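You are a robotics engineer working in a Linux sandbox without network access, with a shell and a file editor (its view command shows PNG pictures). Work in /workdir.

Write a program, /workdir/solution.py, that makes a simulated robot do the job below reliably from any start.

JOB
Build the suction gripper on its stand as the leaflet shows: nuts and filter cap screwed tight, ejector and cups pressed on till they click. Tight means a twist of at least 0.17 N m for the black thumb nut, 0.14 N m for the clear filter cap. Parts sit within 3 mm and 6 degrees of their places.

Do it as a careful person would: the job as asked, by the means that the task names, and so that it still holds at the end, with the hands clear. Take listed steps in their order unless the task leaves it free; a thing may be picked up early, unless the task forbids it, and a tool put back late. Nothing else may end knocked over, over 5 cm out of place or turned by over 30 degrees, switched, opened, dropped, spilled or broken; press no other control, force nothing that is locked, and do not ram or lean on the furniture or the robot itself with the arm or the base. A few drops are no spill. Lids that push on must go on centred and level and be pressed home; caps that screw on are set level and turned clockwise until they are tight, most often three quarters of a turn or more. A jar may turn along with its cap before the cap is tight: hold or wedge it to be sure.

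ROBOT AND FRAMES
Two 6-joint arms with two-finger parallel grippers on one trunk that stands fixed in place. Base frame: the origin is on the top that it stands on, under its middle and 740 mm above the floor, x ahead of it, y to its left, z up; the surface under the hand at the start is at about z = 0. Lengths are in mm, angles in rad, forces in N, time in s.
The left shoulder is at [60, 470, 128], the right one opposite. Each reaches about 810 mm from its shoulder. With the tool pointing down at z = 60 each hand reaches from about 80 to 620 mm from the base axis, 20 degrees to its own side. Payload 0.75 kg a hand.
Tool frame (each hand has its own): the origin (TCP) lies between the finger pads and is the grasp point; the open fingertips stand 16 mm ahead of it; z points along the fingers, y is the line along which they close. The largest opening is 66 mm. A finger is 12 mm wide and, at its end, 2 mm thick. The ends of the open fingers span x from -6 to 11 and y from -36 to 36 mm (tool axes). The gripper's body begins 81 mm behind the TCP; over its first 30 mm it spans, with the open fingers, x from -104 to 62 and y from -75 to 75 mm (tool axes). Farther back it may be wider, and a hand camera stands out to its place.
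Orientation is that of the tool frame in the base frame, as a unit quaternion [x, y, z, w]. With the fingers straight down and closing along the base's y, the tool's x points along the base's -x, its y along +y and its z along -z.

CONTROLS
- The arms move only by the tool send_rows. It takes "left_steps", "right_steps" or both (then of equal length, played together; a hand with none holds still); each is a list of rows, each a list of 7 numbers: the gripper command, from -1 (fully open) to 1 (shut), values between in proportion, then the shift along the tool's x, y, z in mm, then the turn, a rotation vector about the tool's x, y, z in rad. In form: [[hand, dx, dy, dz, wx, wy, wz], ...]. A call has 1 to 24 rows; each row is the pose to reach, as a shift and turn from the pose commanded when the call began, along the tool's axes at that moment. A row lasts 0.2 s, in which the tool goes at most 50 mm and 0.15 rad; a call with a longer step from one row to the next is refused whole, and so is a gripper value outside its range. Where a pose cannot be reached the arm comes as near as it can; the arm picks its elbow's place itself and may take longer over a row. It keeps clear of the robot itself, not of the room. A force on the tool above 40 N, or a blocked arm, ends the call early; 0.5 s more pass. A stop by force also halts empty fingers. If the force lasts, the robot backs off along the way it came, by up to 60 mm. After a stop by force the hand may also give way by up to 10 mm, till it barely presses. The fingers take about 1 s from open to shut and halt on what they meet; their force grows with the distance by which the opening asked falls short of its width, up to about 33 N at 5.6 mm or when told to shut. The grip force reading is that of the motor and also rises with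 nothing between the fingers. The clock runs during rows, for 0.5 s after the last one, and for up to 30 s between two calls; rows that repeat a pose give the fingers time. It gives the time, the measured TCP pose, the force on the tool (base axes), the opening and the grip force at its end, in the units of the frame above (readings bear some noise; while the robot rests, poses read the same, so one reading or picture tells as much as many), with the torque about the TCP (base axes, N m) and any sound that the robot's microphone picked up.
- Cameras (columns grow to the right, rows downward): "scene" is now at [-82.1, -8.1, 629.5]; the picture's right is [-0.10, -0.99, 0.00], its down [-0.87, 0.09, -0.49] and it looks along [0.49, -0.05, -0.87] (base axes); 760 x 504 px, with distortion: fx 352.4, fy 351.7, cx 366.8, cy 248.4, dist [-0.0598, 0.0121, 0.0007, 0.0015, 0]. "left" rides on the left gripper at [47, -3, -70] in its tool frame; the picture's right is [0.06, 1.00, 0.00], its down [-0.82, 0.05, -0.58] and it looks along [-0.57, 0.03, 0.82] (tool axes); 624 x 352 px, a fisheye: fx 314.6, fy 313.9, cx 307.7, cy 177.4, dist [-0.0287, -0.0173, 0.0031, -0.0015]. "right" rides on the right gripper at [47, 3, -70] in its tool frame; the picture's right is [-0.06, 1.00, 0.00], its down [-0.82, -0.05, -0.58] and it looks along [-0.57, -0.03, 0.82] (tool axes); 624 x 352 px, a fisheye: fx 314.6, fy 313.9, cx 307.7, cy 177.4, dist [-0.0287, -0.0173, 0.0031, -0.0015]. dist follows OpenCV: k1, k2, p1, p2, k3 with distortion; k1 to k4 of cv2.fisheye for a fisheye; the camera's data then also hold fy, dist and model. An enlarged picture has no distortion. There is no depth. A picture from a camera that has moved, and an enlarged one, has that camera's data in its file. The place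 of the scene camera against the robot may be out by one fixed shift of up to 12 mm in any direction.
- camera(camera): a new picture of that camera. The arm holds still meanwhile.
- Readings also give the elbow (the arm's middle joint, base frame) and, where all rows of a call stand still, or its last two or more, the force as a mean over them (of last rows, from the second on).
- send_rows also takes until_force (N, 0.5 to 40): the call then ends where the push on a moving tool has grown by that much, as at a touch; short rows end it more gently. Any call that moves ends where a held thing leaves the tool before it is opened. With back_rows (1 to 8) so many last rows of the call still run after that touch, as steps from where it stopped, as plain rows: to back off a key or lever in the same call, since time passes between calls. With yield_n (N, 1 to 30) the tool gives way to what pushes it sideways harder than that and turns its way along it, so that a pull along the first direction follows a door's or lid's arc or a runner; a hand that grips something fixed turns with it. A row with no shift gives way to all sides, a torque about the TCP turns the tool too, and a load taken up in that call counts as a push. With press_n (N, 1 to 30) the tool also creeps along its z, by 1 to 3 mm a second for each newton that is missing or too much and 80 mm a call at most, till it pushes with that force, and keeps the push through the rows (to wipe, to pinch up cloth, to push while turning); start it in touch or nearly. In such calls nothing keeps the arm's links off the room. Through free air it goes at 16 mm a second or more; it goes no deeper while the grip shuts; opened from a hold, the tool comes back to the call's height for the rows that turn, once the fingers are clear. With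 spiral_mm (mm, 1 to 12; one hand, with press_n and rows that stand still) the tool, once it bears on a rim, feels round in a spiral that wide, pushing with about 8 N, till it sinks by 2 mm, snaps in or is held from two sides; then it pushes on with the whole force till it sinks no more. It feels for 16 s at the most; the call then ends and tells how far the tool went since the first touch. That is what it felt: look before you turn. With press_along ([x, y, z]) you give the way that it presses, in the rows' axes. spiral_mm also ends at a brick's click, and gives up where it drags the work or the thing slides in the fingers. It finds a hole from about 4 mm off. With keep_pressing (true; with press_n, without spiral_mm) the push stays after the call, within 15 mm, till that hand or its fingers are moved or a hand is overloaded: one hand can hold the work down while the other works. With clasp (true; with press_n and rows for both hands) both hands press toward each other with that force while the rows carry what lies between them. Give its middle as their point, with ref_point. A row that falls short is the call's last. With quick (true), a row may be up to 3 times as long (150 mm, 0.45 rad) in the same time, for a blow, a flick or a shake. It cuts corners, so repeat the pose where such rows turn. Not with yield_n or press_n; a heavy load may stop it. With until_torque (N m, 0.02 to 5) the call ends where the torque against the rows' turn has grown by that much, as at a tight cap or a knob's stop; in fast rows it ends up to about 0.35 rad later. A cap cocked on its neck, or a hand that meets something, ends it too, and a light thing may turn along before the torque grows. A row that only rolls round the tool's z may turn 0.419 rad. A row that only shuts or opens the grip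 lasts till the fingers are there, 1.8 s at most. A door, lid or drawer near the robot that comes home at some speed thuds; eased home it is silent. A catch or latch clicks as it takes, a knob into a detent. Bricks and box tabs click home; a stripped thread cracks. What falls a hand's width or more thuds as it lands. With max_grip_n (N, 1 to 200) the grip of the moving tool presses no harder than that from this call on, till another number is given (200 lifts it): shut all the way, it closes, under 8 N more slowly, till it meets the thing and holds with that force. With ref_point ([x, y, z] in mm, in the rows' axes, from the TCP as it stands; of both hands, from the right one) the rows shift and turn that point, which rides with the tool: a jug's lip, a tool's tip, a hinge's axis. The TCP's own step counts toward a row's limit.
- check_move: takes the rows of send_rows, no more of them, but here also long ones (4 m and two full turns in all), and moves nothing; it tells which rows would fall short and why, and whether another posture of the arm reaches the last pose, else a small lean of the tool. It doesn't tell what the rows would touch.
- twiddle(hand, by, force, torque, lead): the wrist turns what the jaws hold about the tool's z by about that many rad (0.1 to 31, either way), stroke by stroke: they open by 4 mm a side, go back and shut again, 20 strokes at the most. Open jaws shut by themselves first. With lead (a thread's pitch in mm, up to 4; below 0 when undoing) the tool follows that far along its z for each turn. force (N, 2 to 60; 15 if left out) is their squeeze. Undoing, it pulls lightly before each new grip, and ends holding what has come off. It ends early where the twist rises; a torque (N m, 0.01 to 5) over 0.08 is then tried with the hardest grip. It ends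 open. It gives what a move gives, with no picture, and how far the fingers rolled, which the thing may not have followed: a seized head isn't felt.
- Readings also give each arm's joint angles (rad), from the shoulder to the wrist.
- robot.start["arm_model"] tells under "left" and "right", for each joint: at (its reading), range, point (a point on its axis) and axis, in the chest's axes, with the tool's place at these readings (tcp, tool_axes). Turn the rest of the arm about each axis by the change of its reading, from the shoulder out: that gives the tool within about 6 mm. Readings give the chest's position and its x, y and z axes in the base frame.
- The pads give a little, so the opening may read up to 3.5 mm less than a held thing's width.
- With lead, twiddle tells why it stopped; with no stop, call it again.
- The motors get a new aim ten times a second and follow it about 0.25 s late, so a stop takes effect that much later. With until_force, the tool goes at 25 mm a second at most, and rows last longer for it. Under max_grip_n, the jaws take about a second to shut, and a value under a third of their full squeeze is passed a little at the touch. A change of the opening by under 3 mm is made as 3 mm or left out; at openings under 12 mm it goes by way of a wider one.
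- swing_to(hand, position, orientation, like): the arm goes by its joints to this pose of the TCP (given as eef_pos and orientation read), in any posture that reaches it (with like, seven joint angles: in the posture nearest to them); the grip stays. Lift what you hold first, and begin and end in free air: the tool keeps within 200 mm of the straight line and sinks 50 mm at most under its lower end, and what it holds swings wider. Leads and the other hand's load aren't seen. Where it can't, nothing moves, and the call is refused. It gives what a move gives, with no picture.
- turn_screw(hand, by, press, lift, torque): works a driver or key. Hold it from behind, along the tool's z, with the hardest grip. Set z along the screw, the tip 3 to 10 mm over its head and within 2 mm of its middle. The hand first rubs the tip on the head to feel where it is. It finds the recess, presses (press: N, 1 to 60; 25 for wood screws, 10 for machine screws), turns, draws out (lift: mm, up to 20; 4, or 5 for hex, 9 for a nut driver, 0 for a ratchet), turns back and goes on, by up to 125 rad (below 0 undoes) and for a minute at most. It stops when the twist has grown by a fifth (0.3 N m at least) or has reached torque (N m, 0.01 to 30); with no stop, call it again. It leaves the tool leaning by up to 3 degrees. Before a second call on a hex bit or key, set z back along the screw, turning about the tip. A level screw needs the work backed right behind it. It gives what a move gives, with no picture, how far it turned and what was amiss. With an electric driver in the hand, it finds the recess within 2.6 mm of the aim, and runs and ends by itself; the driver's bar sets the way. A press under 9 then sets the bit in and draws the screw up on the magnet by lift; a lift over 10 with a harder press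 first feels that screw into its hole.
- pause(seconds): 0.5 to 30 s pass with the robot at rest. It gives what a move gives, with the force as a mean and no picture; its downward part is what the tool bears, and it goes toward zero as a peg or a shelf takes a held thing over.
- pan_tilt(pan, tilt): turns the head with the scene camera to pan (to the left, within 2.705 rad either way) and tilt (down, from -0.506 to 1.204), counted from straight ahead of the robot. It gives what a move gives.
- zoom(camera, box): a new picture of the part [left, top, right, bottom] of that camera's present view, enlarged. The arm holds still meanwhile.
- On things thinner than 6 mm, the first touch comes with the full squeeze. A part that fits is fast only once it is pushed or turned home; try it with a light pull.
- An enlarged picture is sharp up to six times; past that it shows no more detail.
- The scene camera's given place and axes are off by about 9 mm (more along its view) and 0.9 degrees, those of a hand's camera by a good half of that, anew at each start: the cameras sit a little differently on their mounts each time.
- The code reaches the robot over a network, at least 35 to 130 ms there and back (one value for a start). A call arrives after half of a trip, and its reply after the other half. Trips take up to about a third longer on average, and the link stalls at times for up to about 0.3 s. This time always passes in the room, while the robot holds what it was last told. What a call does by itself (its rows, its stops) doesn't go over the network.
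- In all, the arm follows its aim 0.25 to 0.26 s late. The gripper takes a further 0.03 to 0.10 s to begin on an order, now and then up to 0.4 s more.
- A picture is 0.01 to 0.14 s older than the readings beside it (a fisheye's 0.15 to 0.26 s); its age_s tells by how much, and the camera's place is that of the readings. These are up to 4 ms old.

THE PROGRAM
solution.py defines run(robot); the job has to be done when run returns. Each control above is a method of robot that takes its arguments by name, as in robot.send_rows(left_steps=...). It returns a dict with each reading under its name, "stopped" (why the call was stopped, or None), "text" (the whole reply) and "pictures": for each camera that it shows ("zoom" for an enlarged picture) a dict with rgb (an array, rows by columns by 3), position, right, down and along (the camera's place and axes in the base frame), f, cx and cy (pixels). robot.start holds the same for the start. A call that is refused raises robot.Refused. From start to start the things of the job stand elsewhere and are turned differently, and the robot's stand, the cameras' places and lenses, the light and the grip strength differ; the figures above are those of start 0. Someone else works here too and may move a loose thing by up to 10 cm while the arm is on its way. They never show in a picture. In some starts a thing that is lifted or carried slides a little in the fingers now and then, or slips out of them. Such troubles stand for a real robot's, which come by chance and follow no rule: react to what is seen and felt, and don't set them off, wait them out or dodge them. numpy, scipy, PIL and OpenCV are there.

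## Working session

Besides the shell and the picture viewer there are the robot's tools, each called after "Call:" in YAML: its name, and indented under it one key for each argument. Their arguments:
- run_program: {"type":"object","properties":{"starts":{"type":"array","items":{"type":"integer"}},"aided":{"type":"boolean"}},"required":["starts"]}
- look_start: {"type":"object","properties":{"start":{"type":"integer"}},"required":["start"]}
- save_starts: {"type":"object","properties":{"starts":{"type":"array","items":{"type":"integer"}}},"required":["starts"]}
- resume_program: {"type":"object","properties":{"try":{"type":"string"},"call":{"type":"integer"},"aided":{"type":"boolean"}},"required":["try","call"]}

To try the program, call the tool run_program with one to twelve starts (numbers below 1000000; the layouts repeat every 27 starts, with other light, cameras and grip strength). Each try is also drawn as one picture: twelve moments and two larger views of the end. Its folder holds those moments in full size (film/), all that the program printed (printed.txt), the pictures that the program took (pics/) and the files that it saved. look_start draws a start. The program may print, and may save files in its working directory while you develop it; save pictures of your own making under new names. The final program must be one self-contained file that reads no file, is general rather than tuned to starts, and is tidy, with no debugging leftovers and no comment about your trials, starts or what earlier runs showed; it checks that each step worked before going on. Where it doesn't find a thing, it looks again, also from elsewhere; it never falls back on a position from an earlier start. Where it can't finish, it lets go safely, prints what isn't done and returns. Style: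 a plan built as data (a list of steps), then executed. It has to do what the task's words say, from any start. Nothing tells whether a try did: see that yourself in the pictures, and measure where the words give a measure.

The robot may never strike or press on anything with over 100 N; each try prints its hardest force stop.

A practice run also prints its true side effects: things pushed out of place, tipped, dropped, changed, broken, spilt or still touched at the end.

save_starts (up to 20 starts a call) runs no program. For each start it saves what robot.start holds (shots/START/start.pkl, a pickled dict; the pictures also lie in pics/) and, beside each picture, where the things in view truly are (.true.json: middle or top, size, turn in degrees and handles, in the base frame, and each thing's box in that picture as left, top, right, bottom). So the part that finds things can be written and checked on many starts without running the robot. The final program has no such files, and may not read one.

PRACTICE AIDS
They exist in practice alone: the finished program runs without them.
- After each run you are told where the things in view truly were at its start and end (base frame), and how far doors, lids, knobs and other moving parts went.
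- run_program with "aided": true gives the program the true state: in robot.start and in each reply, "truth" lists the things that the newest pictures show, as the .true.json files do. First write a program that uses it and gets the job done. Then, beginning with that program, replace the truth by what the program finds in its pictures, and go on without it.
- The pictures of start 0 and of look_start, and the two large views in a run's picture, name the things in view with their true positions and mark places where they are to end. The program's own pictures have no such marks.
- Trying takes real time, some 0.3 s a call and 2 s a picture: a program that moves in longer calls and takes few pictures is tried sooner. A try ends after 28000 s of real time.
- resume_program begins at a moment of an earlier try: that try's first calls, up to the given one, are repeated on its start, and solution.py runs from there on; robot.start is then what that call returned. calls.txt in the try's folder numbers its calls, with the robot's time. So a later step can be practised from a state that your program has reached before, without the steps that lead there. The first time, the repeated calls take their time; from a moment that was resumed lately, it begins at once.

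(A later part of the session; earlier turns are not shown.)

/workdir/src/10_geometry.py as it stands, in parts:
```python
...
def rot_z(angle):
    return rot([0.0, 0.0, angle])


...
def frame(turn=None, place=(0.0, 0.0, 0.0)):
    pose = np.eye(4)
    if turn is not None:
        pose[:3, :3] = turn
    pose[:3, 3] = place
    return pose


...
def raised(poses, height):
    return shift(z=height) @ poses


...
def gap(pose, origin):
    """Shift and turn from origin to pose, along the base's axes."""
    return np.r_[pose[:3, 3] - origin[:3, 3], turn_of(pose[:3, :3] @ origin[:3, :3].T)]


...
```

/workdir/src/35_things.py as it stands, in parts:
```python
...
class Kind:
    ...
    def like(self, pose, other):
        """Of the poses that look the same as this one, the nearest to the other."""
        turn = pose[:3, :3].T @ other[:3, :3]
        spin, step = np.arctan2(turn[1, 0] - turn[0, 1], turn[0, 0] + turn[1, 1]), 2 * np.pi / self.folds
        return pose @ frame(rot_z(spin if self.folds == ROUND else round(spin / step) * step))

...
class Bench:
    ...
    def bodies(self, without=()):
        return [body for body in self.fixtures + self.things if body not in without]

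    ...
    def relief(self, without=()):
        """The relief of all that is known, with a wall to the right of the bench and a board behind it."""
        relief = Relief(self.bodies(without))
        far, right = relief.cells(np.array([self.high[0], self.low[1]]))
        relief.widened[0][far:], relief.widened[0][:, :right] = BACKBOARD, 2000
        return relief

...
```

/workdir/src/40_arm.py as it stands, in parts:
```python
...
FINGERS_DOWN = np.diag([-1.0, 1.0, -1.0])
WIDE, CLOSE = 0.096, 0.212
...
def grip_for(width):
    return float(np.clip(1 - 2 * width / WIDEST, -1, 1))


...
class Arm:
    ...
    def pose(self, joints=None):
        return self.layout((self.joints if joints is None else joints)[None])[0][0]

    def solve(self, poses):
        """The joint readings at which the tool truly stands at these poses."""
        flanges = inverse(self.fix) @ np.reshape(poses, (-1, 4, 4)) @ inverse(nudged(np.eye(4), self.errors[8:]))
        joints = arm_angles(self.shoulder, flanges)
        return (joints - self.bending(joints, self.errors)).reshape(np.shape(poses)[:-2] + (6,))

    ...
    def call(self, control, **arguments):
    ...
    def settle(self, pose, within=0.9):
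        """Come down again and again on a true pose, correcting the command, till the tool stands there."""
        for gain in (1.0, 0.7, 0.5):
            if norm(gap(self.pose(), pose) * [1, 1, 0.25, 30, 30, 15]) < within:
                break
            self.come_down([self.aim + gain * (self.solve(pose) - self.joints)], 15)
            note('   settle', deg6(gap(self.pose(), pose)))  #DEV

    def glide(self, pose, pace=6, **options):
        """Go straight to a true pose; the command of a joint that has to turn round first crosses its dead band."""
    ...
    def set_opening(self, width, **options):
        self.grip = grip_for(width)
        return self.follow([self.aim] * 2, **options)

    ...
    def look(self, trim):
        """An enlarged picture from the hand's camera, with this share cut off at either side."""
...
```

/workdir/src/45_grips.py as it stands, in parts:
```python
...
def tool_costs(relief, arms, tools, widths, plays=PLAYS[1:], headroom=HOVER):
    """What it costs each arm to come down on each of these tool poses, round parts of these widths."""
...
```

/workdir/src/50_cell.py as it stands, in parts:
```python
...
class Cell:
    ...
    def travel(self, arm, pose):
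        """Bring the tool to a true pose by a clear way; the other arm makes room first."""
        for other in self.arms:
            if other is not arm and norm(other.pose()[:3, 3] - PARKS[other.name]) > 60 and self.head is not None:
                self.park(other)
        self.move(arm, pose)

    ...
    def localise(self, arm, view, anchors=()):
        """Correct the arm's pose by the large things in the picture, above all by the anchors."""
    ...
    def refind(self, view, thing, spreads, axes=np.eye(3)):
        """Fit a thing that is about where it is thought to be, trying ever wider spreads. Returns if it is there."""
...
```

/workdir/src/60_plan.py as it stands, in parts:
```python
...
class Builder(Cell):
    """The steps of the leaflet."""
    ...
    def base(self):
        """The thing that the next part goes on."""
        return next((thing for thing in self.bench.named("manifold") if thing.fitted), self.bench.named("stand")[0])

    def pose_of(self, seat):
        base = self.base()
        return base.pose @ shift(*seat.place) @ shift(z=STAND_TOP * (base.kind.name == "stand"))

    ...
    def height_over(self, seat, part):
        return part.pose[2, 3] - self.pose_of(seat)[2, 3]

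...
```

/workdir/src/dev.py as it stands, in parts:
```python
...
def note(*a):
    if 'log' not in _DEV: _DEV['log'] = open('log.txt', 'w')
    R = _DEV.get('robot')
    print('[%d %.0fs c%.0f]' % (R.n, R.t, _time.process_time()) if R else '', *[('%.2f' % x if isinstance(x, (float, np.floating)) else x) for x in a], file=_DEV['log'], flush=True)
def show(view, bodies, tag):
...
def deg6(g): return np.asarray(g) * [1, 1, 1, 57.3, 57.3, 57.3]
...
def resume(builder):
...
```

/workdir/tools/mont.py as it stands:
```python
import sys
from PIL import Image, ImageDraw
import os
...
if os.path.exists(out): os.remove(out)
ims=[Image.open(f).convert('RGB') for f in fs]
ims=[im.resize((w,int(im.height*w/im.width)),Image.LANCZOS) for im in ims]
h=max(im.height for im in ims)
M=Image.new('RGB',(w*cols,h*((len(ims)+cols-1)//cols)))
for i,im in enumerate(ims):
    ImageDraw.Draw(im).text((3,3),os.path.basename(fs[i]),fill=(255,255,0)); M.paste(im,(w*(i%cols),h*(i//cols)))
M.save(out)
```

```bash
cd /workdir && cat src/50_cell.py src/60_plan.py src/dev.py build.sh
```

```text
# ---------------------------------------------------------------- looking and handling

HEAD_TILT = 1.15
PARKS = {"left": (380, 430, 250), "right": (380, -400, 250)}
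VANTAGES = {"left": ((250, 250, 130, 0), (250, 120, 140, -60), (250, 60, 140, -120)),
            "right": ((250, -300, 130, 0), (250, -120, 140, 60), (230, -60, 130, 120))}


class Cell:
    """The robot at its bench: what it knows, and the skills that the steps are made of."""

    def __init__(self, robot):
        self.robot, self.bench = robot, Bench()
        self.arms = [Arm(robot, name) for name in SHOULDERS]
        self.head, self.failures = None, []

    def travel(self, arm, pose):
        """Bring the tool to a true pose by a clear way; the other arm makes room first."""
        for other in self.arms:
            if other is not arm and norm(other.pose()[:3, 3] - PARKS[other.name]) > 60 and self.head is not None:
                self.park(other)
        self.move(arm, pose)

    def move(self, arm, pose):
        if norm(gap(pose, arm.pose()) * [1, 1, 1, 100, 100, 100]) > 120:
            arm.fix = np.eye(4)
        cost, corners = route(self.bench.relief([arm.part]), arm, pose)
        arm.bear_for(raised(pose, -25))
        reply = arm.come_down(corners, 28 if arm.part else 40)
        note('  move', arm.name, 'cost', cost, pose[:3, 3].round(), deg6(gap(arm.pose(), pose)))  #DEV
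        if reply["stopped"] or norm(arm.pose()[:3, 3] - pose[:3, 3]) > 30:
            raise Trouble(f"the {arm.name} arm fell short: {reply['stopped']}")

    def park(self, arm):
        self.move(arm, frame(FINGERS_DOWN, PARKS[arm.name]))

    def head_picture(self):
        """The whole bench, stitched from enlargements of the head camera's view."""
        lens = self.robot.start["pictures"]["scene"]
        size = np.array(lens["rgb"].shape[1::-1])
        tile = np.round(0.68 * lens["f"] * size / size[0])
        pictures = []
        for middle in itertools.product((-0.53, 0.05, 0.62), (-0.31, -0.02, 0.26)):
            corner = np.clip(np.round([lens["cx"], lens["cy"]] + lens["f"] * np.array(middle) - tile / 2), 0, size - tile)
            box = np.r_[corner, corner + tile].astype(int).tolist()
            pictures.append(self.robot.zoom(camera="scene", box=box)["pictures"]["zoom"])
        return stitched(pictures)

    def survey(self):
        """Park the arms and bring the map of the bench up to date with the head camera."""
        bench = self.bench
        for arm in self.arms:
            if norm(arm.pose()[:3, 3] - PARKS[arm.name]) > 30:
                self.park(arm)
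        if self.head is None:
            self.robot.pan_tilt(pan=0.0, tilt=HEAD_TILT)
            view = self.first_sight(self.head_picture())
        else:
            view = View(self.head_picture(), *self.head)
        bench.things = [thing for thing in bench.things if not thing.lost]
        bench.things = [thing for thing in bench.things if thing.fitted or score(view, thing, bench.bodies()) > GOOD_SCORE
                        or view.share_seen(thing, bench.bodies()) < 0.4]
        bench.find_large(view)
        bench.find_small(view)
        note('survey', [(t.kind.name, round(t.score, 2), t.middle.round().tolist()) for t in bench.things if not t.fitted])  #DEV
        show(view, bench.bodies(), 'survey')  #DEV
        return view

    def first_sight(self, picture):
        """Find where the head camera truly is, from the arms' bases and the large things on the bench."""
        bench, bases = self.bench, self.bench.fixtures[:2]
        balance = View(picture, np.eye(4)).white_balance()
        view = View(picture, camera_pose(picture), balance)
        locate(view, bases, view, stiffness((11, 11, 14, 0.7, 0.7, 0.7)))
        bench.trace(view)
        bench.find_large(view)
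        for reaches in ((6, 4, 2), (4, 2)):
            free = {body: tied(body, (20, 20, 0.05, 0.02, 0.02, 3)) for body in bench.landmarks()}
            fit([view], bench.landmarks() + bases, free | {view: stiffness((12, 12, 12, 1, 1, 1))}, reaches=reaches)
        bench.trace(view)
        bench.fixtures += [Body(KEEPER_REST, raised(keeper.pose, -keeper.kind.lift)) for keeper in bench.named("keeper")]
        for stand in bench.named("stand"):
            stand.fitted = True
        self.head = view.pose, balance
        return view

    def calibrate(self, arm):
        """Learn the arm's errors from pictures of the bench taken in several postures."""
        arm.grip, mounted, sightings = -1.0, False, 0
        for x, y, z, yaw in VANTAGES[arm.name]:
            self.travel(arm, frame(rot_z(yaw * DEGREE) @ FINGERS_DOWN, (x, y, z)))
            mounted = mounted or arm.calibrate()
            sightings += mounted and self.localise(arm, arm.look(WIDE))
        if sightings < 2:
            raise Trouble(f"the {arm.name} hand's camera couldn't be placed")

    def localise(self, arm, view, anchors=()):
        """Correct the arm's pose by the large things in the picture, above all by the anchors."""
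        others, fingers, guess = self.bench.bodies([arm.part]), view.riders, view.pose
        if arm.part:
            view.riders = [*fingers, Body(arm.part.shape, inverse(arm.mount) @ arm.hold)]
        loose = [body for body in self.bench.landmarks() if body in others and body not in anchors
                 and view.holds(view.project(apply(body.pose, body.shape.dots)), -60).mean() > 0.1]
        result = 0.0
        if loose or anchors:
            information = np.linalg.inv(arm.camera_doubt()[1])
            result, information = locate(view, [*anchors, *loose], view, information, others, loose)
        note('  localise', result, [b.kind.name[:6] for b in (*anchors, *loose)], deg6(gap(view.pose @ inverse(arm.mount), guess @ inverse(arm.mount))))  #DEV
        if result > FAIR_SCORE:
            arm.learn(view.pose, information)
        view.pose, view.riders = arm.pose() @ arm.mount, fingers
        return result > FAIR_SCORE

    def refind(self, view, thing, spreads, axes=np.eye(3)):
        """Fit a thing that is about where it is thought to be, trying ever wider spreads. Returns if it is there."""
        others, start, tries = self.bench.bodies(), thing.pose, []
        for spread in spreads:
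            thing.pose = start
            result, _ = locate(view, [thing], thing, tied(thing, spread, axes), others)
            tries.append((result - 0.04 * len(tries), thing.pose))
            if result > FAIR_SCORE:
                break
        thing.score, pose = max(tries, key=lambda entry: entry[0])
        thing.pose = thing.kind.like(pose, start) if thing.score > POOR_SCORE else start
        note('  refind', thing.kind.name, [round(t[0], 2) for t in tries], np.r_[thing.middle - apply(start, thing.shape.middle), deg6(gap(thing.pose, start))[3:]])  #DEV
        show(view, [b for b in others if b is thing or norm(b.middle - thing.middle) < 200], thing.kind.name)  #DEV
        return thing.score > POOR_SCORE

    def spot(self, view, thing):
        turn = 140 / thing.shape.radius
        if not self.refind(view, thing, ((2.5, 2.5, 0.8, turn / 8, turn / 8, turn), (7, 7, 6, turn, turn, 2 * turn))):
            thing.lost = True
            raise Trouble(f"the {thing.kind.name} isn't where it was")

    def measure(self, arm, view):
        """Find how the part sits in the fingers: about as it was taken, or else as it has slipped."""
        part, tool, turn, others = arm.part, arm.pose(), 40 / arm.part.shape.radius, self.bench.bodies()
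        fits = []
        for start, spread in ((arm.taken, (1.2, 0.5, 1.2, turn / 2, turn, turn / 2)),
                              (arm.hold, (4, 1, 4, turn, 7 * turn, turn))):
            part.pose = tool @ start
            result, _ = locate(view, [part], part, tied(part, spread, tool[:3, :3]), others)
            fits.append((result, inverse(tool) @ part.kind.like(part.pose, tool @ start)))
        slipped = fits[1][0] > fits[0][0] + 0.06
        part.score, hold = fits[slipped]
        note('  measure', part.kind.name, [round(f[0], 2) for f in fits], deg6(gap(tool @ fits[0][1], tool @ arm.taken)), deg6(gap(tool @ fits[1][1], tool @ arm.taken)), 'SLIPPED' * slipped, arm.opening)  #DEV
        part.pose = tool @ hold; show(view, [b for b in others if norm(b.middle - part.middle) < 200], 'held')  #DEV
        if part.score < POOR_SCORE:
            raise Trouble(f"the {part.kind.name} isn't seen in the fingers")
        arm.hold, arm.taken, part.pose = hold, hold if slipped else arm.taken, tool @ hold

    def pick(self, move):
        """Take the thing as planned. Returns False, with nothing taken, if it lies otherwise than was thought."""
        arm, thing = move.arm, move.thing
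        planned = thing.pose @ move.grip
        opening = best_opening(self.bench.relief([thing]), planned, move.hold.width)
        arm.grip = grip_for(opening)
        self.travel(arm, raised(planned, HOVER))
        view = arm.look(WIDE)
        self.localise(arm, view)
        self.spot(view, thing)
        if norm(gap(thing.pose @ move.grip, planned) * [1, 1, 1, 30, 30, 30]) > 6:
            return False
        height = min(thing.skin[:, 2].max() - planned[2, 3] + 25, 42)
        for _ in range(3):
            arm.settle(raised(thing.pose @ move.grip, height), within=1.0)
            self.spot(arm.look(CLOSE), thing)
            if norm(gap(thing.pose @ move.grip, arm.pose())[:2]) < 1.5:
                break
        arm.glide(thing.pose @ move.grip)
        note('  at grip', deg6(gap(arm.pose(), thing.pose @ move.grip)))  #DEV
        show(arm.look(CLOSE), [thing], 'open')  #DEV
        reply = arm.set_opening(0)
        note('  shut', arm.opening, reply[arm.name + '_grip_force'], deg6(gap(arm.pose(), thing.pose @ move.grip)))  #DEV
        if not move.hold.width - 6 < arm.opening < move.hold.width + 4:
            self.failures.append(planned)
            arm.set_opening(opening)
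            raise Trouble(f"the fingers didn't close on the {thing.kind.name} as they should")
        arm.take(thing, move.hold.point, move.grip[:3, 1])
        show(arm.look(CLOSE), [thing], 'shut')  #DEV
        arm.glide(raised(arm.pose(), HOVER), 12)
        self.measure(arm, arm.look(CLOSE))
        return True

    def let_go(self, arm, rise):
        """Open the fingers as far as there is room, and rise."""
        part, arm.part = arm.part, None
        part.pose = arm.pose() @ arm.hold
        arm.set_opening(best_opening(self.bench.relief([part]), arm.pose(), arm.opening + 1.5))
        arm.glide(raised(arm.pose(), rise), 10)

    def set_down(self, arm, destination):
        """Put the held part on the bench at this pose, and see how it has come to rest."""
        part = arm.part
        self.travel(arm, raised(destination @ inverse(arm.hold), 40))
        view = arm.look(WIDE)
        self.localise(arm, view)
        self.measure(arm, view)
        tool = part.kind.like(destination, part.pose) @ inverse(arm.hold)
        arm.settle(raised(tool, 12), within=2.0)
        arm.glide(raised(tool, -1.0), 4)
        self.let_go(arm, HOVER)
        part.pose = frame(destination[:3, :3], np.r_[part.pose[:2, 3], destination[2, 3]])
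        self.spot(arm.look(CLOSE), part)

    def put_aside(self, arm):
        """Put the held part back, or down on a bare place if that suits the hand better."""
        part, relief = arm.part, self.bench.relief([arm.part])
        spins = [frame(rot_z(2 * np.pi * k / part.kind.folds)) for k in range(part.kind.folds)]
        poses = np.array([part.origin] + [pose @ spin for pose in relay_poses(self.bench, relief, part.kind)
                                          for spin in spins if part.kind.small])
        costs = tool_costs(relief, [arm], poses @ inverse(arm.hold), np.full(len(poses), arm.opening))[0]
        self.set_down(arm, poses[costs.argmin()])

    def withdraw(self, arm):
        """Rise straight up till the hand is clear of the work."""
        pose = arm.pose()
        for rise in (130 - pose[2, 3], 30):
            if pose[2, 3] < 110 and in_range(arm.solve(raised(pose, rise))):
                return arm.glide(raised(pose, rise), 12)

    def recover(self):
        """Empty the hands, and look at the whole bench again."""
        for arm in self.arms:
            self.withdraw(arm)
            if arm.part:
                self.put_aside(arm)
        self.survey()

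    def line_up(self, arm, seat, anchors, heights):
        """Bring the held part straight over its seat, at each of these heights in turn."""
        part = arm.part
        for attempt in range(len(heights) + 2):
            view = arm.look(CLOSE if attempt else WIDE)
            if part.kind.small:
                self.localise(arm, view, anchors)
            self.measure(arm, view)
            home = part.kind.like(seat, part.pose)
            miss = gap(part.pose, home)
            note('  line up', deg6(miss))  #DEV
            if attempt >= len(heights) and norm(miss * np.r_[1, 1, 0, [part.shape.radius / 2] * 3]) < 1.1:
                break
            arm.settle(raised(home @ inverse(arm.hold), heights[min(attempt, len(heights) - 1)]))
# ---------------------------------------------------------------- the steps

# A seat: the part, its place in the manifold's frame, and how far it sinks from its first touch to that place.
Seat = collections.namedtuple("Seat", "part place depth enough", defaults=[3.0])
ATTEMPTS = 8
SEARCH = [(0, 0), (0, 0), (1.3, 0), (-1.3, 0), (0, 1.3), (0, -1.3)]


class Builder(Cell):
    """The steps of the leaflet."""

    def __init__(self, robot):
        super().__init__(robot)
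        self.seated = {}

    def base(self):
        """The thing that the next part goes on."""
        return next((thing for thing in self.bench.named("manifold") if thing.fitted), self.bench.named("stand")[0])

    def pose_of(self, seat):
        base = self.base()
        return base.pose @ shift(*seat.place) @ shift(z=STAND_TOP * (base.kind.name == "stand"))

    def prepare(self):
        self.survey()
        for arm in reversed(self.arms):
            self.calibrate(arm)

    def clear_stand(self, seats):
        """Set aside the small parts that lie where the assembly will cover them."""
        for _ in range(2 * ATTEMPTS):
            back = inverse(self.base().pose)
            near = [thing for thing in self.bench.things if thing.kind.small
                    and (np.abs(apply(back, thing.skin)[:, :2]) < (135, 60)).all(1).any()]
            if not near:
                return
            moves = [first_move(self.bench, self.arms, thing, self.pose_of(seat), seat.depth, self.failures, False, True)
                     for thing in near for seat in [next(seat for seat in seats if seat.part == thing.kind.name)]]
            move = min(moves, key=lambda move: move.cost)
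            if self.pick(move):
                self.set_down(move.arm, move.destination)

    def put(self, seat):
        """Bring a part to its seat, by way of the bench if it has to be turned or passed to the other hand."""
        for _ in range(ATTEMPTS):
            things = self.bench.loose(seat.part)
            if not things:
                raise Trouble(f"no {seat.part} is to be seen")
            move = best_move(self.bench, self.arms, things, self.pose_of(seat), seat.depth, self.failures)
            note(' plan', move.arm.name, move.cost, move.thing.middle.round(), 'final' if move.final else move.destination[:3, 3].round(), 'w', move.hold.width, 'tilts', [round(np.degrees(np.arccos(-(p @ move.grip)[2, 2].clip(-1, 1)))) for p in (move.thing.pose, move.destination)])  #DEV
            if not self.pick(move):
                continue
            if move.final:
                return self.insert(move.arm, seat, move.destination)
            self.set_down(move.arm, move.destination)
        raise Trouble(f"the {seat.part} didn't get to its seat")

    def height_over(self, seat, part):
        return part.pose[2, 3] - self.pose_of(seat)[2, 3]

    def insert(self, arm, seat, planned):
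        """Lower the held part into its seat; where it bears on the rim, try again a little to the side."""
        part, base = arm.part, self.base()
        tool = planned @ inverse(arm.hold)
        if not part.kind.small:
            self.travel(arm, shift(-75, 35, seat.depth + 45) @ tool)
            self.localise(arm, arm.look(WIDE), [base])
        self.travel(arm, raised(tool, seat.depth + 30))
        for attempt, aside in enumerate(SEARCH):
            heights = (seat.depth + 10, seat.depth + 3.5)[attempt > 0:]
            self.line_up(arm, self.pose_of(seat) @ shift(*aside), [base], heights)
            reply = arm.sink(6, self.height_over(seat, part))
            note('  sunk', deg6(gap(arm.pose() @ arm.hold, part.kind.like(self.pose_of(seat), part.pose))), reply[arm.name + '_wrist_force'])  #DEV
            view = arm.look(CLOSE)
            self.localise(arm, view, [base])
            self.measure(arm, view)
            note('  seen', deg6(gap(part.pose, part.kind.like(self.pose_of(seat), part.pose))))  #DEV
            if self.height_over(seat, part) < seat.enough:
                break
            arm.glide(raised(arm.pose(), seat.depth + 12 - self.height_over(seat, part)))
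        else:
            raise Trouble(f"the {seat.part} doesn't go into its seat")
        self.let_go(arm, HOVER)
        view = arm.look(WIDE)
        self.localise(arm, view, [base])
        part.pose = home = part.kind.like(raised(self.pose_of(seat), self.height_over(seat, part)), part.pose)
        self.spot(view, part)
        note('  seated', deg6(gap(part.pose, part.kind.like(self.pose_of(seat), part.pose))))  #DEV
        part.fitted, self.seated[seat] = True, part

    def achieve(self, action, *arguments):
        """Carry out a step; after trouble, put things in order and try again. Returns whether it is done."""
        for attempt in range(ATTEMPTS):
            if attempt > 2: break  #DEV
            try:
                if attempt:
                    self.recover()
                getattr(self, action)(*arguments)
                return True
            except (Trouble, self.robot.Refused) as trouble:
                print(f"{action}: {trouble}")
                note('TROUBLE', trouble)  #DEV
        return False


MANIFOLD_SEAT = Seat("manifold", (0, 0, 0), 15)
PLUNGER_SEATS = [Seat("plunger", (x, y, 8), 12) for x, y in PLUNGER_PLACES]
KEEPER_SEAT = Seat("keeper", (-43, 0, 23), 40)
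NUT_SEATS = [Seat("nut", (x, y, 31), 15, 12) for x, y in STUD_PLACES]
FILTER_SEAT = Seat("filter", (*BOSS_PLACE, 28), 12)
CAP_SEAT = Seat("cap", (*BOSS_PLACE, 20), 30, 8)
EJECTOR_SEAT = Seat("ejector", (59, 0, 12), 8, 6)
CUP_SEATS = [Seat("cup", (x, y, 54), 9, 6) for x, y in sorted(PLUNGER_PLACES)]

PLAN = [
    ("prepare",),
    ("clear_stand", [PLUNGER_SEATS[0], NUT_SEATS[0], FILTER_SEAT, CAP_SEAT, EJECTOR_SEAT, CUP_SEATS[0]]),
    ("put", MANIFOLD_SEAT),
    *[("put", seat) for seat in PLUNGER_SEATS],
    ("put", KEEPER_SEAT),
    ("put", NUT_SEATS[0]),
    ("put", NUT_SEATS[1]),
    ("put", FILTER_SEAT),
    ("put", CAP_SEAT),
    ("put", EJECTOR_SEAT),
    *[("put", seat) for seat in CUP_SEATS],
]


def run(robot):
    builder = Builder(robot)
    first = resume(builder)  #DEV
    for number, (action, *arguments) in enumerate(PLAN):
        if number < first: continue  #DEV
        checkpoint(builder, number); note('STEP', number, action, *arguments[:1])  #DEV
        if not builder.achieve(action, *arguments):
            return
# ---- development harness
import pickle as _pickle, time as _time, traceback as _tb, os as _os, json as _json
cv2.setNumThreads(1)
np.set_printoptions(linewidth=220, suppress=True, precision=1)
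class Recorder:
    def __init__(s, robot):
        s._r = robot; s.start = robot.start; s.Refused = robot.Refused; s.n = 0; s.t = 0; s.truth = None
        s._f = open('rec.pkl', 'wb'); _pickle.dump(robot.start, s._f)
    def __getattr__(s, name):
        def call(**kw):
            s.n += 1
            r = getattr(s._r, name)(**kw); s.t = r.get('time', s.t)
            d = dict(r); d['pictures'] = {k: {a: b for a, b in v.items() if a != 'rgb'} for k, v in r['pictures'].items()}
            _pickle.dump((s.n, name, kw, d), s._f); s._f.flush()
            if r.get('stopped'): note('STOPPED', name, r['stopped'])
            extra = [l for l in r['text'].split('\n') if l and not l.startswith(('time', 'left_', 'right_', 'chest', 'head', 'left joints', 'right joints'))]
            if extra and name not in ('zoom', 'camera'): note('TEXT', name, ' / '.join(extra)[:600])
            return r
        return call
_DEV = {}
def note(*a):
    if 'log' not in _DEV: _DEV['log'] = open('log.txt', 'w')
    R = _DEV.get('robot')
    print('[%d %.0fs c%.0f]' % (R.n, R.t, _time.process_time()) if R else '', *[('%.2f' % x if isinstance(x, (float, np.floating)) else x) for x in a], file=_DEV['log'], flush=True)
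def show(view, bodies, tag):
    im = np.clip(view.rgb[:, :, ::-1], 0, 255).astype(np.uint8).copy()
    for b in bodies:
        P, uv, n, pt = view.edges(b, bodies, 9.0)
        if not len(P): continue
        pl, st = view.steps_across(uv, n, 3); ok = ((np.abs(pl) < 1.2) & (st > 0)).any(1)
        for u, o in zip(uv, ok): cv2.circle(im, tuple((u * 16).astype(int)), 16, (0, 255, 0) if o else (255, 0, 255), -1, cv2.LINE_AA, 4)
    _os.makedirs('dbg', exist_ok=True); n = _DEV['robot'].n
    cv2.putText(im, '%d %s' % (n, tag), (5, 22), 0, 0.7, (0, 255, 255), 2)
    cv2.imwrite('dbg/%04d_%s.jpg' % (n, tag.replace(' ', '_')), im)
    with open('views.pkl', 'ab') as f: _pickle.dump((n, tag, view.pose, [(r.pose) for r in view.riders], [(b.kind.name, b.pose) for b in bodies if isinstance(b, Thing)]), f)
def deg6(g): return np.asarray(g) * [1, 1, 1, 57.3, 57.3, 57.3]
def checkpoint(builder, number):
    B = builder.bench; R = _DEV['robot']
    st = dict(step=number, call=R.n, time=R.t, pictures={k: v for k, v in R.start['pictures'].items()} if number == 0 else None, head=builder.head, low=B.low, high=B.high,
              rests=[b.pose for b in B.fixtures[3:]], things=[(t.kind.name, t.pose, t.fitted, t.score) for t in B.things],
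              seated=[(tuple(s)[:2], B.things.index(t)) for s, t in builder.seated.items() if t in B.things],
              arms=[{k: v for k, v in a.__dict__.items() if k not in ('robot', 'part')} for a in builder.arms])
    if _DEV.get('pictures') and st['pictures'] is None and not _DEV.get('saved'): st['pictures'] = _DEV['pictures']
    _DEV['saved'] = True
    with open('states.pkl', 'ab') as f: _pickle.dump(st, f)
def resume(builder):
    if not _RESUME: return 0
    run, step = _RESUME; f = open('/workdir/runs/%s/states.pkl' % run, 'rb'); S = []
    while True:
        try: S.append(_pickle.load(f))
        except EOFError: break
    st = [s for s in S if s['step'] == step][0]; B = builder.bench
    _DEV['robot'].n = st['call']
    builder.head, B.low, B.high = st['head'], st['low'], st['high']
    B.fixtures += [Body(KEEPER_REST, p) for p in st['rests']]
    for n, p, fitted, sc in st['things']:
        t = Thing(KINDS[n], p); t.fitted, t.score = fitted, sc; B.things.append(t)
    seats = [a[1] for a in PLAN if len(a) > 1 and isinstance(a[1], Seat)]
    for (name, place), k in st['seated']:
        builder.seated[min((s for s in seats if s.part == name), key=lambda s: norm(np.subtract(s.place, place)))] = B.things[k]
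    for a, d in zip(builder.arms, st['arms']):
        a.__dict__.update(d); was = a.joints; a.read(_DEV['now']); a.aim = a.joints
        note('resumed', a.name, deg6(gap(a.pose(), a.pose(was))))
    return step
_run = run
def run(robot):
    _DEV['robot'] = R = Recorder(robot)
    if _RESUME:
        _DEV['now'] = robot.start
        _DEV['pictures'] = _pickle.load(open('/workdir/runs/%s/states.pkl' % _RESUME[0], 'rb'))['pictures']
        R.start = _pickle.load(open('/workdir/runs/%s/rec.pkl' % _RESUME[0], 'rb')); R.start['pictures'] = _DEV['pictures']
    try: _run(R)
    except Exception: note(_tb.format_exc()); print(_tb.format_exc()[-600:])
#!/bin/bash
# build.sh [run step]  -> development solution.py
cd /workdir
{ for f in src/[0-9][0-9]_*.py; do cat $f; echo; echo; done; if [ -n "$1" ]; then echo "_RESUME = ('$1', $2)"; else echo "_RESUME = None"; fi; cat src/dev.py; cat ${EXTRA:-/dev/null}; } > solution.py
python3 -c "import ast;ast.parse(open('/workdir/solution.py').read())" && python3 -m pyflakes solution.py 2>/dev/null | head
```

```bash
cd /workdir && ls runs/021_start5 runs/021_start5/dbg && python3 tools/mont.py /tmp/a.png 3 1800 runs/021_start5/dbg/04{01,04,06,08,10,21,23,25,27}*.jpg; grep TEXT runs/021_start5/log.txt; tail -20 runs/021_start5/calls.txt | cut -c1-250; cat runs/021_start5/printed.txt | tail
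```

```text
runs/021_start5:
calls.txt
dbg
film
film.png
log.txt
pics
printed.txt
rec.pkl
solution.py
views.pkl

runs/021_start5/dbg:
0401_above.jpg
0404_at.jpg
0406_nut.jpg
0408_nut.jpg
0410_nut.jpg
0417_above.jpg
0421_at.jpg
0423_nut.jpg
0425_nut.jpg
0427_nut.jpg
[405 696s c2] TEXT twiddle fingers rolled: 0.995 / strokes: 1
[407 714s c2] TEXT twiddle fingers rolled: 3.002 / strokes: 3
[409 778s c3] TEXT twiddle fingers rolled: 7.522 / strokes: 4 / stopped: the grip shut on nothing
[422 808s c4] TEXT twiddle fingers rolled: 0.995 / strokes: 1
[424 825s c5] TEXT twiddle fingers rolled: 3.002 / strokes: 3
[426 917s c5] TEXT twiddle fingers rolled: 10.804 / strokes: 5 / stopped: the grip shut on nothing
409 778.1 s twiddle
410 778.2 s zoom
411 781.3 s send_rows
412 785.9 s send_rows
413 790.0 s send_rows
414 790.1 s zoom
415 792.3 s send_rows
416 794.7 s send_rows
417 794.8 s zoom
418 797.3 s send_rows
419 799.7 s send_rows
420 801.2 s send_rows
421 801.3 s zoom
422 808.3 s twiddle
423 808.4 s zoom
424 825.2 s twiddle
425 825.3 s zoom
426 917.3 s twiddle
427 917.4 s zoom
428 920.3 s send_rows
```

View /tmp/a.png

```text
read_image /tmp/a.png failed: ret.returncode=1, ret.stderr=b'convert: the picture is 5400x5400 pixels; each side may be at most 4096\n'
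```

```bash
cd /workdir && cat tools/mont.py; python3 tools/mont.py /tmp/a.png 3 600 runs/021_start5/dbg/04{01,04,06,08,10,21,23,25,27}*.jpg
```

```text
import sys
from PIL import Image, ImageDraw
import os
out=sys.argv[1]; cols=int(sys.argv[2]); w=int(sys.argv[3]); fs=[f for f in sys.argv[4:] if os.path.exists(f)]
if os.path.exists(out): os.remove(out)
ims=[Image.open(f).convert('RGB') for f in fs]
ims=[im.resize((w,int(im.height*w/im.width)),Image.LANCZOS) for im in ims]
h=max(im.height for im in ims)
M=Image.new('RGB',(w*cols,h*((len(ims)+cols-1)//cols)))
for i,im in enumerate(ims):
    ImageDraw.Draw(im).text((3,3),os.path.basename(fs[i]),fill=(255,255,0)); M.paste(im,(w*(i%cols),h*(i//cols)))
M.save(out)
```

View /tmp/a.png

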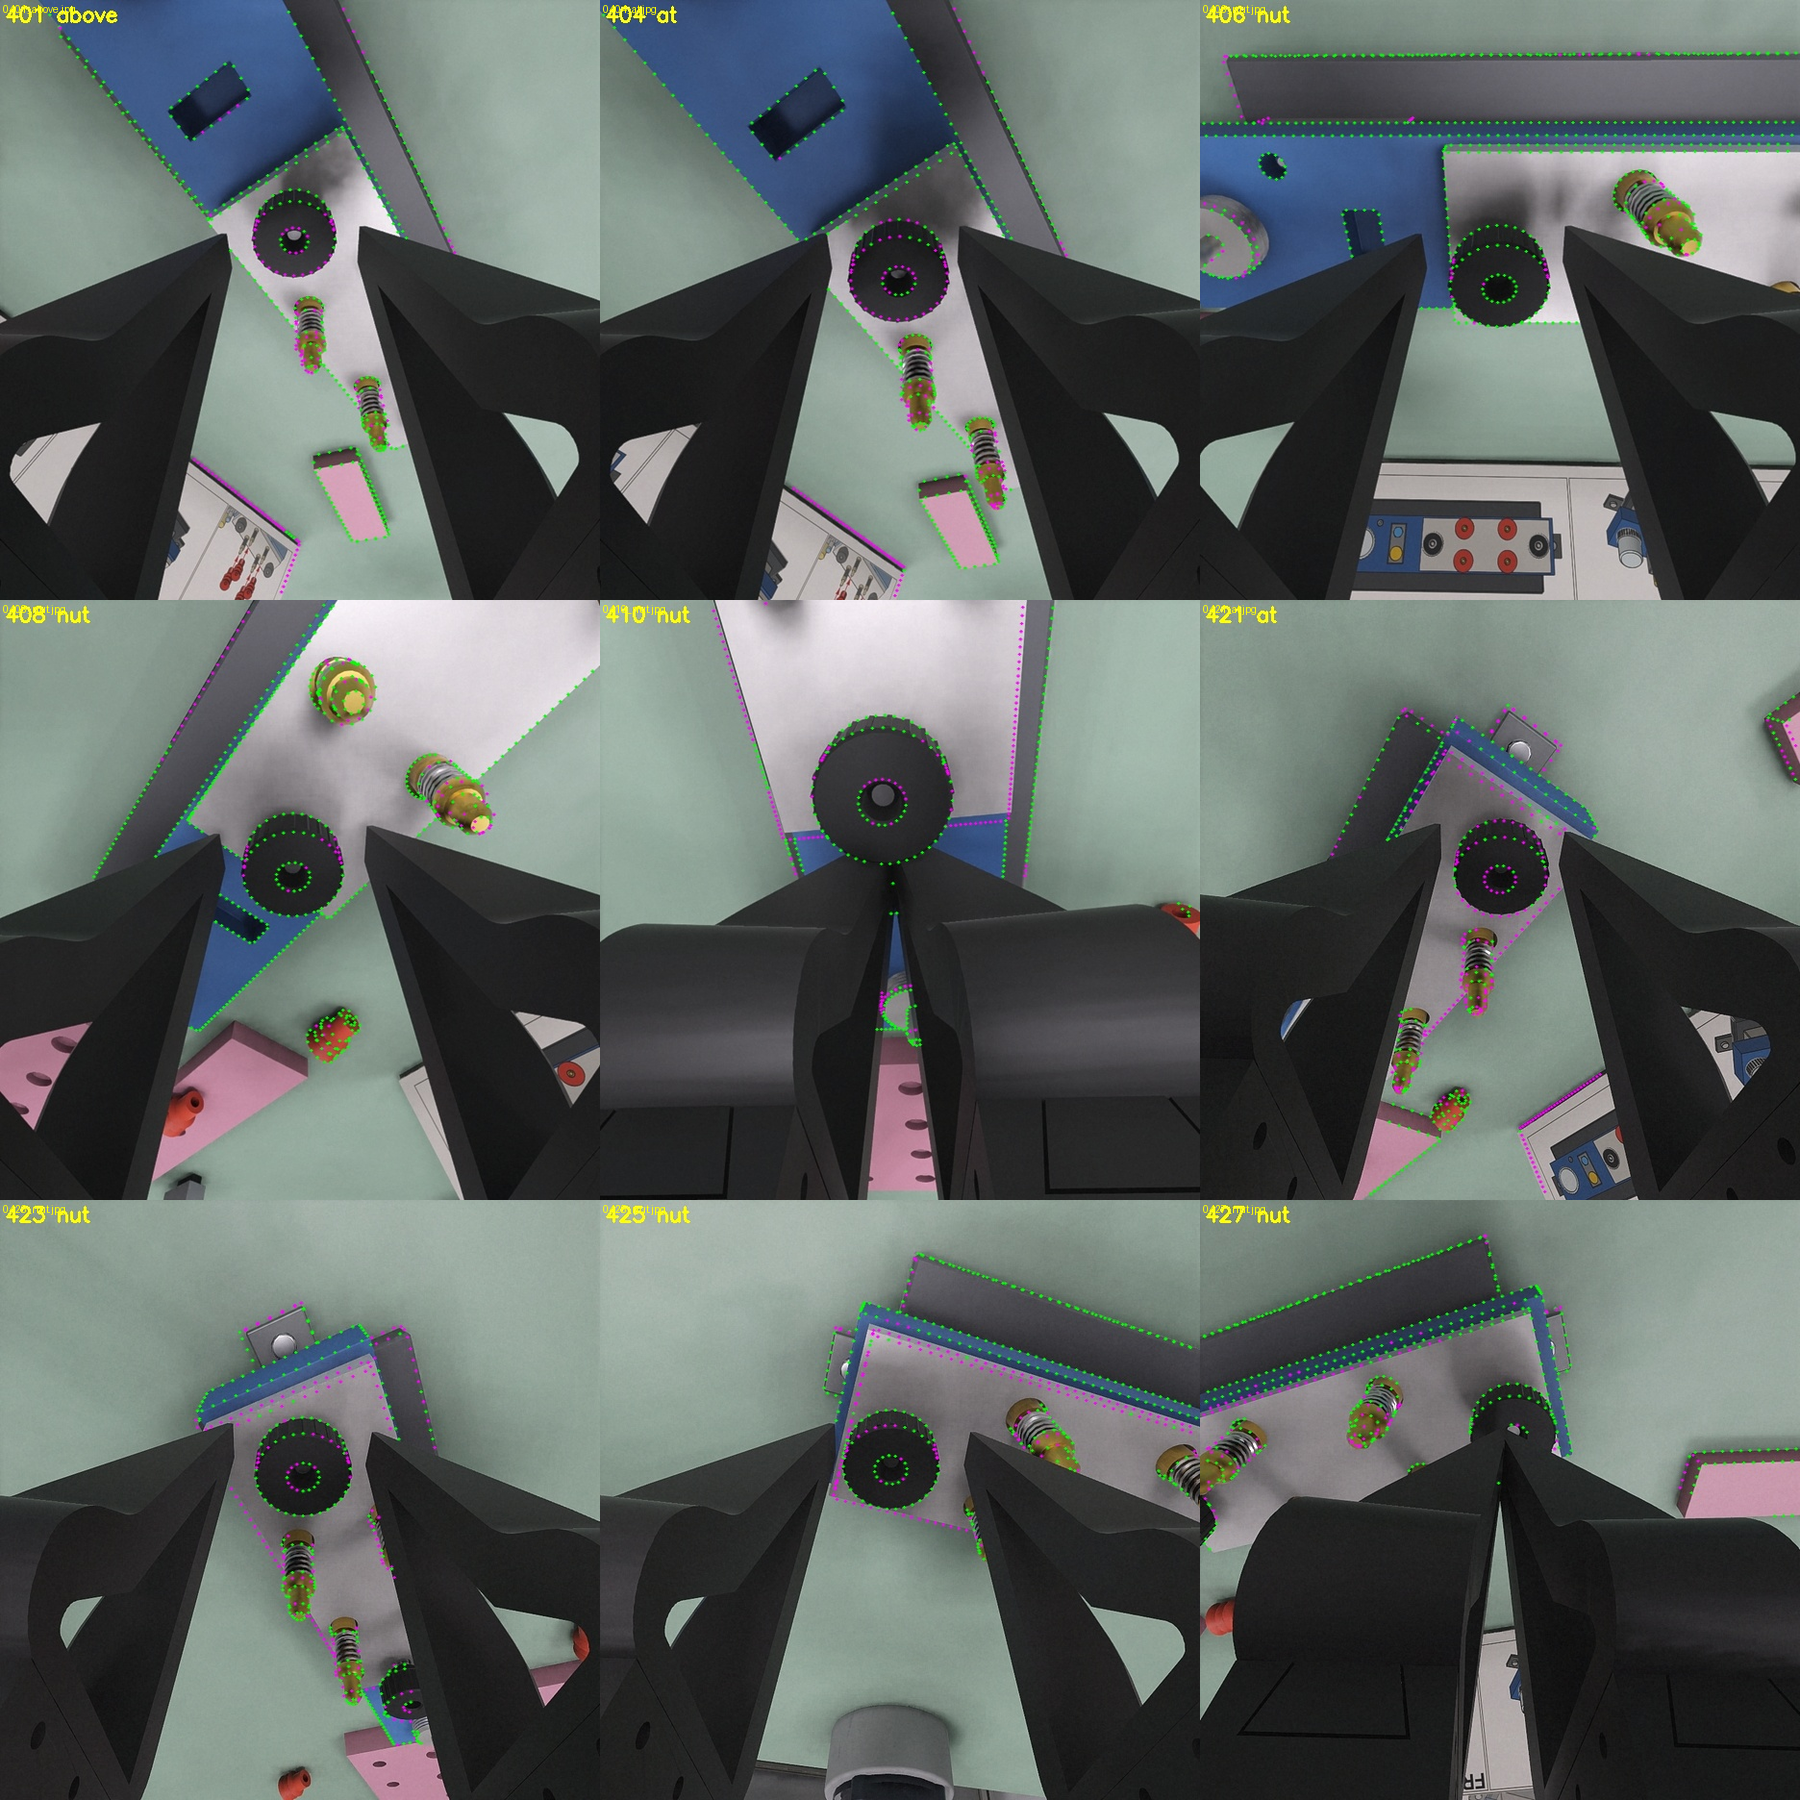

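```bash
cd /workdir && cat > exp/t2.py <<'EOF'
def roll(arm, angle, pace=0.4, **options):
    n = int(abs(angle) / pace) + 1
    steps = [[arm.grip, 0, 0, 0, 0, 0, a] for a in np.linspace(0, angle, n + 1)[1:]]
    lag = arm.aim - arm.joints
    aim = arm.aim + [0, 0, 0, 0, 0, angle]
    r = arm.call('send_rows', **{arm.name + '_steps': steps}, **options)
    if not r['stopped']: arm.aim = aim
    return r
def truth(b, name):
    r = b.robot.camera(camera='scene')
    return [(t['name'], t.get('middle'), t.get('turn')) for t in r.get('truth', []) if name in t['name']] if isinstance(r.get('truth'), list) else r.get('truth')
def _run(robot):
    b = Builder(robot); resume(b)
    for seat in NUT_SEATS[::-1]:
        part = b.seated[seat]; relief = b.bench.relief([part])
        part.pose = raised(b.pose_of(seat), b.height_over(seat, part))
        tools = np.array([part.pose @ frame(rot_z(a) @ FINGERS_DOWN, (0, 0, 10 + 11)) for a in np.arange(0, 2 * np.pi, np.pi / 12)])
        costs = tool_costs(relief, b.arms, tools, np.full(len(tools), 23.4))
        rolls = np.array([np.abs(a.solve(tools)[:, 5] + 2.4) for a in b.arms])
        side, k = np.unravel_index((costs + 1.3 * rolls).argmin(), costs.shape); arm = b.arms[side]; tool = tools[k]
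        arm.grip = grip_for(32)
        b.travel(arm, raised(tool, 45))
        view = arm.look(WIDE); b.localise(arm, view, [b.base()])
        arm.settle(raised(tool, 22)); view = arm.look(CLOSE); b.localise(arm, view, [b.base()]); show(view, b.bench.bodies(), 'above')
        arm.settle(raised(tool, 8)); arm.glide(tool, 4)
        view = arm.look(CLOSE); b.localise(arm, view, [b.base()]); show(view, b.bench.bodies(), 'at')
        note('at', deg6(gap(arm.pose(), tool)), arm.joints * 57.3)
        def rep(tag, r): note(tag, deg6(gap(arm.pose(), tool)), arm.joints * 57.3, arm.opening, r[arm.name + '_wrist_force'], r[arm.name + '_torque'], r['stopped'])
        for stroke in range(9):
            rep('shut', arm.set_opening(0))
            start = arm.joints[5]
            r = roll(arm, 2.6 - arm.aim[5], 0.3, until_torque=0.2); rep('turn', r)
            if r['stopped']:
                for t in (0.1, 0.2, 0.3, 0.3):
                    rep(' pause', arm.call('pause', seconds=0.5))
                    if arm.joints[5] < 2.4:
                        r2 = roll(arm, 0.4, 0.05, until_torque=t); rep(' more %.1f' % t, r2)
            rep('open', arm.set_opening(32))
            view = arm.look(CLOSE); b.localise(arm, view, [b.base()]); b.refind(view, part, [(1, 1, 3, 1, 1, 1)]); note('nut', deg6(gap(part.pose, part.kind.like(b.pose_of(seat), part.pose))))
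            note('truth', str(truth(b, 'nut'))[:400])
            if r['stopped'] and stroke > 0: break
            rep('back', roll(arm, -2.6 - arm.aim[5]))
        arm.glide(raised(arm.pose(), 60), 10)
EOF
EXTRA=exp/t2.py ./build.sh 020_start5 10; cat shots/5/*.true.json 2>/dev/null | head -30; ls shots/5 shots/5/pics | head -20
```

```text
shots/5:
pics
start.pkl

shots/5/pics:
000_left.json
000_left.png
000_left.true.json
000_right.json
000_right.png
000_right.true.json
000_scene.json
000_scene.png
000_scene.true.json
```

Call:
resume_program:
  try: "020_start5"
  call: 395
  aided: true

```text
start 5: the program ran to its end; ended at 900 s after 134 calls; force stops 0; side effects: none; picture: runs/022_start5/film.png
truly, at the start (base frame, mm): blue manifold middle [216.0, 270.0, 23.0], turned 48.0 degrees; keeper plate middle [400.0, 215.0, 16.0], turned -104.0 degrees; white filter middle [446.0, -490.0, 11.0], turned -97.0 degrees; brass plunger middle [358.0, -32.0, 28.0], turned 131.0 degrees; brass plunger middle [556.0, -266.0, 28.0], turned -21.0 degrees; brass plunger middle [310.0, -539.0, 28.0], turned 97.0 degrees; brass plunger middle [119.0, 12.0, 28.0], turned 123.0 degrees; black thumb nut middle [358.0, -100.0, 8.0], turned 97.0 degrees; black thumb nut middle [265.0, -38.0, 20.0], turned 93.0 degrees; clear filter cap middle [205.0, -436.0, 18.0], turned 4.0 degrees; vacuum ejector middle [452.0, -397.0, 28.0], turned -6.0 degrees; red suction cup middle [147.0, -270.0, 10.0], turned 26.0 degrees; red suction cup middle [318.0, -436.0, 10.0], turned 108.0 degrees; red suction cup middle [369.0, -248.0, 24.0], turned 85.0 degrees; red suction cup middle [405.0, -138.0, 10.0], turned 91.0 degrees; plunger holder middle [260.0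, -310.0, 9.0], turned -90.0 degrees
truly, at the end (base frame, mm): blue manifold middle [295.0, -21.0, 51.0], turned -90.0 degrees; keeper plate middle [295.0, 21.0, 55.0], turned 90.0 degrees; white filter middle [446.0, -490.0, 11.0], turned -97.0 degrees; brass plunger middle [280.0, 47.0, 64.0], turned 145.0 degrees; brass plunger middle [311.0, -3.0, 64.0], turned -9.0 degrees; brass plunger middle [279.0, -3.0, 64.0], turned -147.0 degrees; brass plunger middle [312.0, 47.0, 64.0], turned 138.0 degrees; black thumb nut middle [295.0, -39.0, 66.0], turned -116.0 degrees; black thumb nut middle [296.0, 83.0, 66.0], turned 122.0 degrees; clear filter cap middle [205.0, -436.0, 18.0], turned 4.0 degrees; vacuum ejector middle [452.0, -397.0, 28.0], turned -6.0 degrees; red suction cup middle [147.0, -270.0, 10.0], turned 26.0 degrees; red suction cup middle [318.0, -436.0, 10.0], turned 108.0 degrees; red suction cup middle [369.0, -248.0, 24.0], turned 85.0 degrees; red suction cup middle [405.0, -138.0, 10.0], turned 91.0 degrees; keeper rest middle [399.0, 216.0, 6.0], turned -104.0 degrees
```

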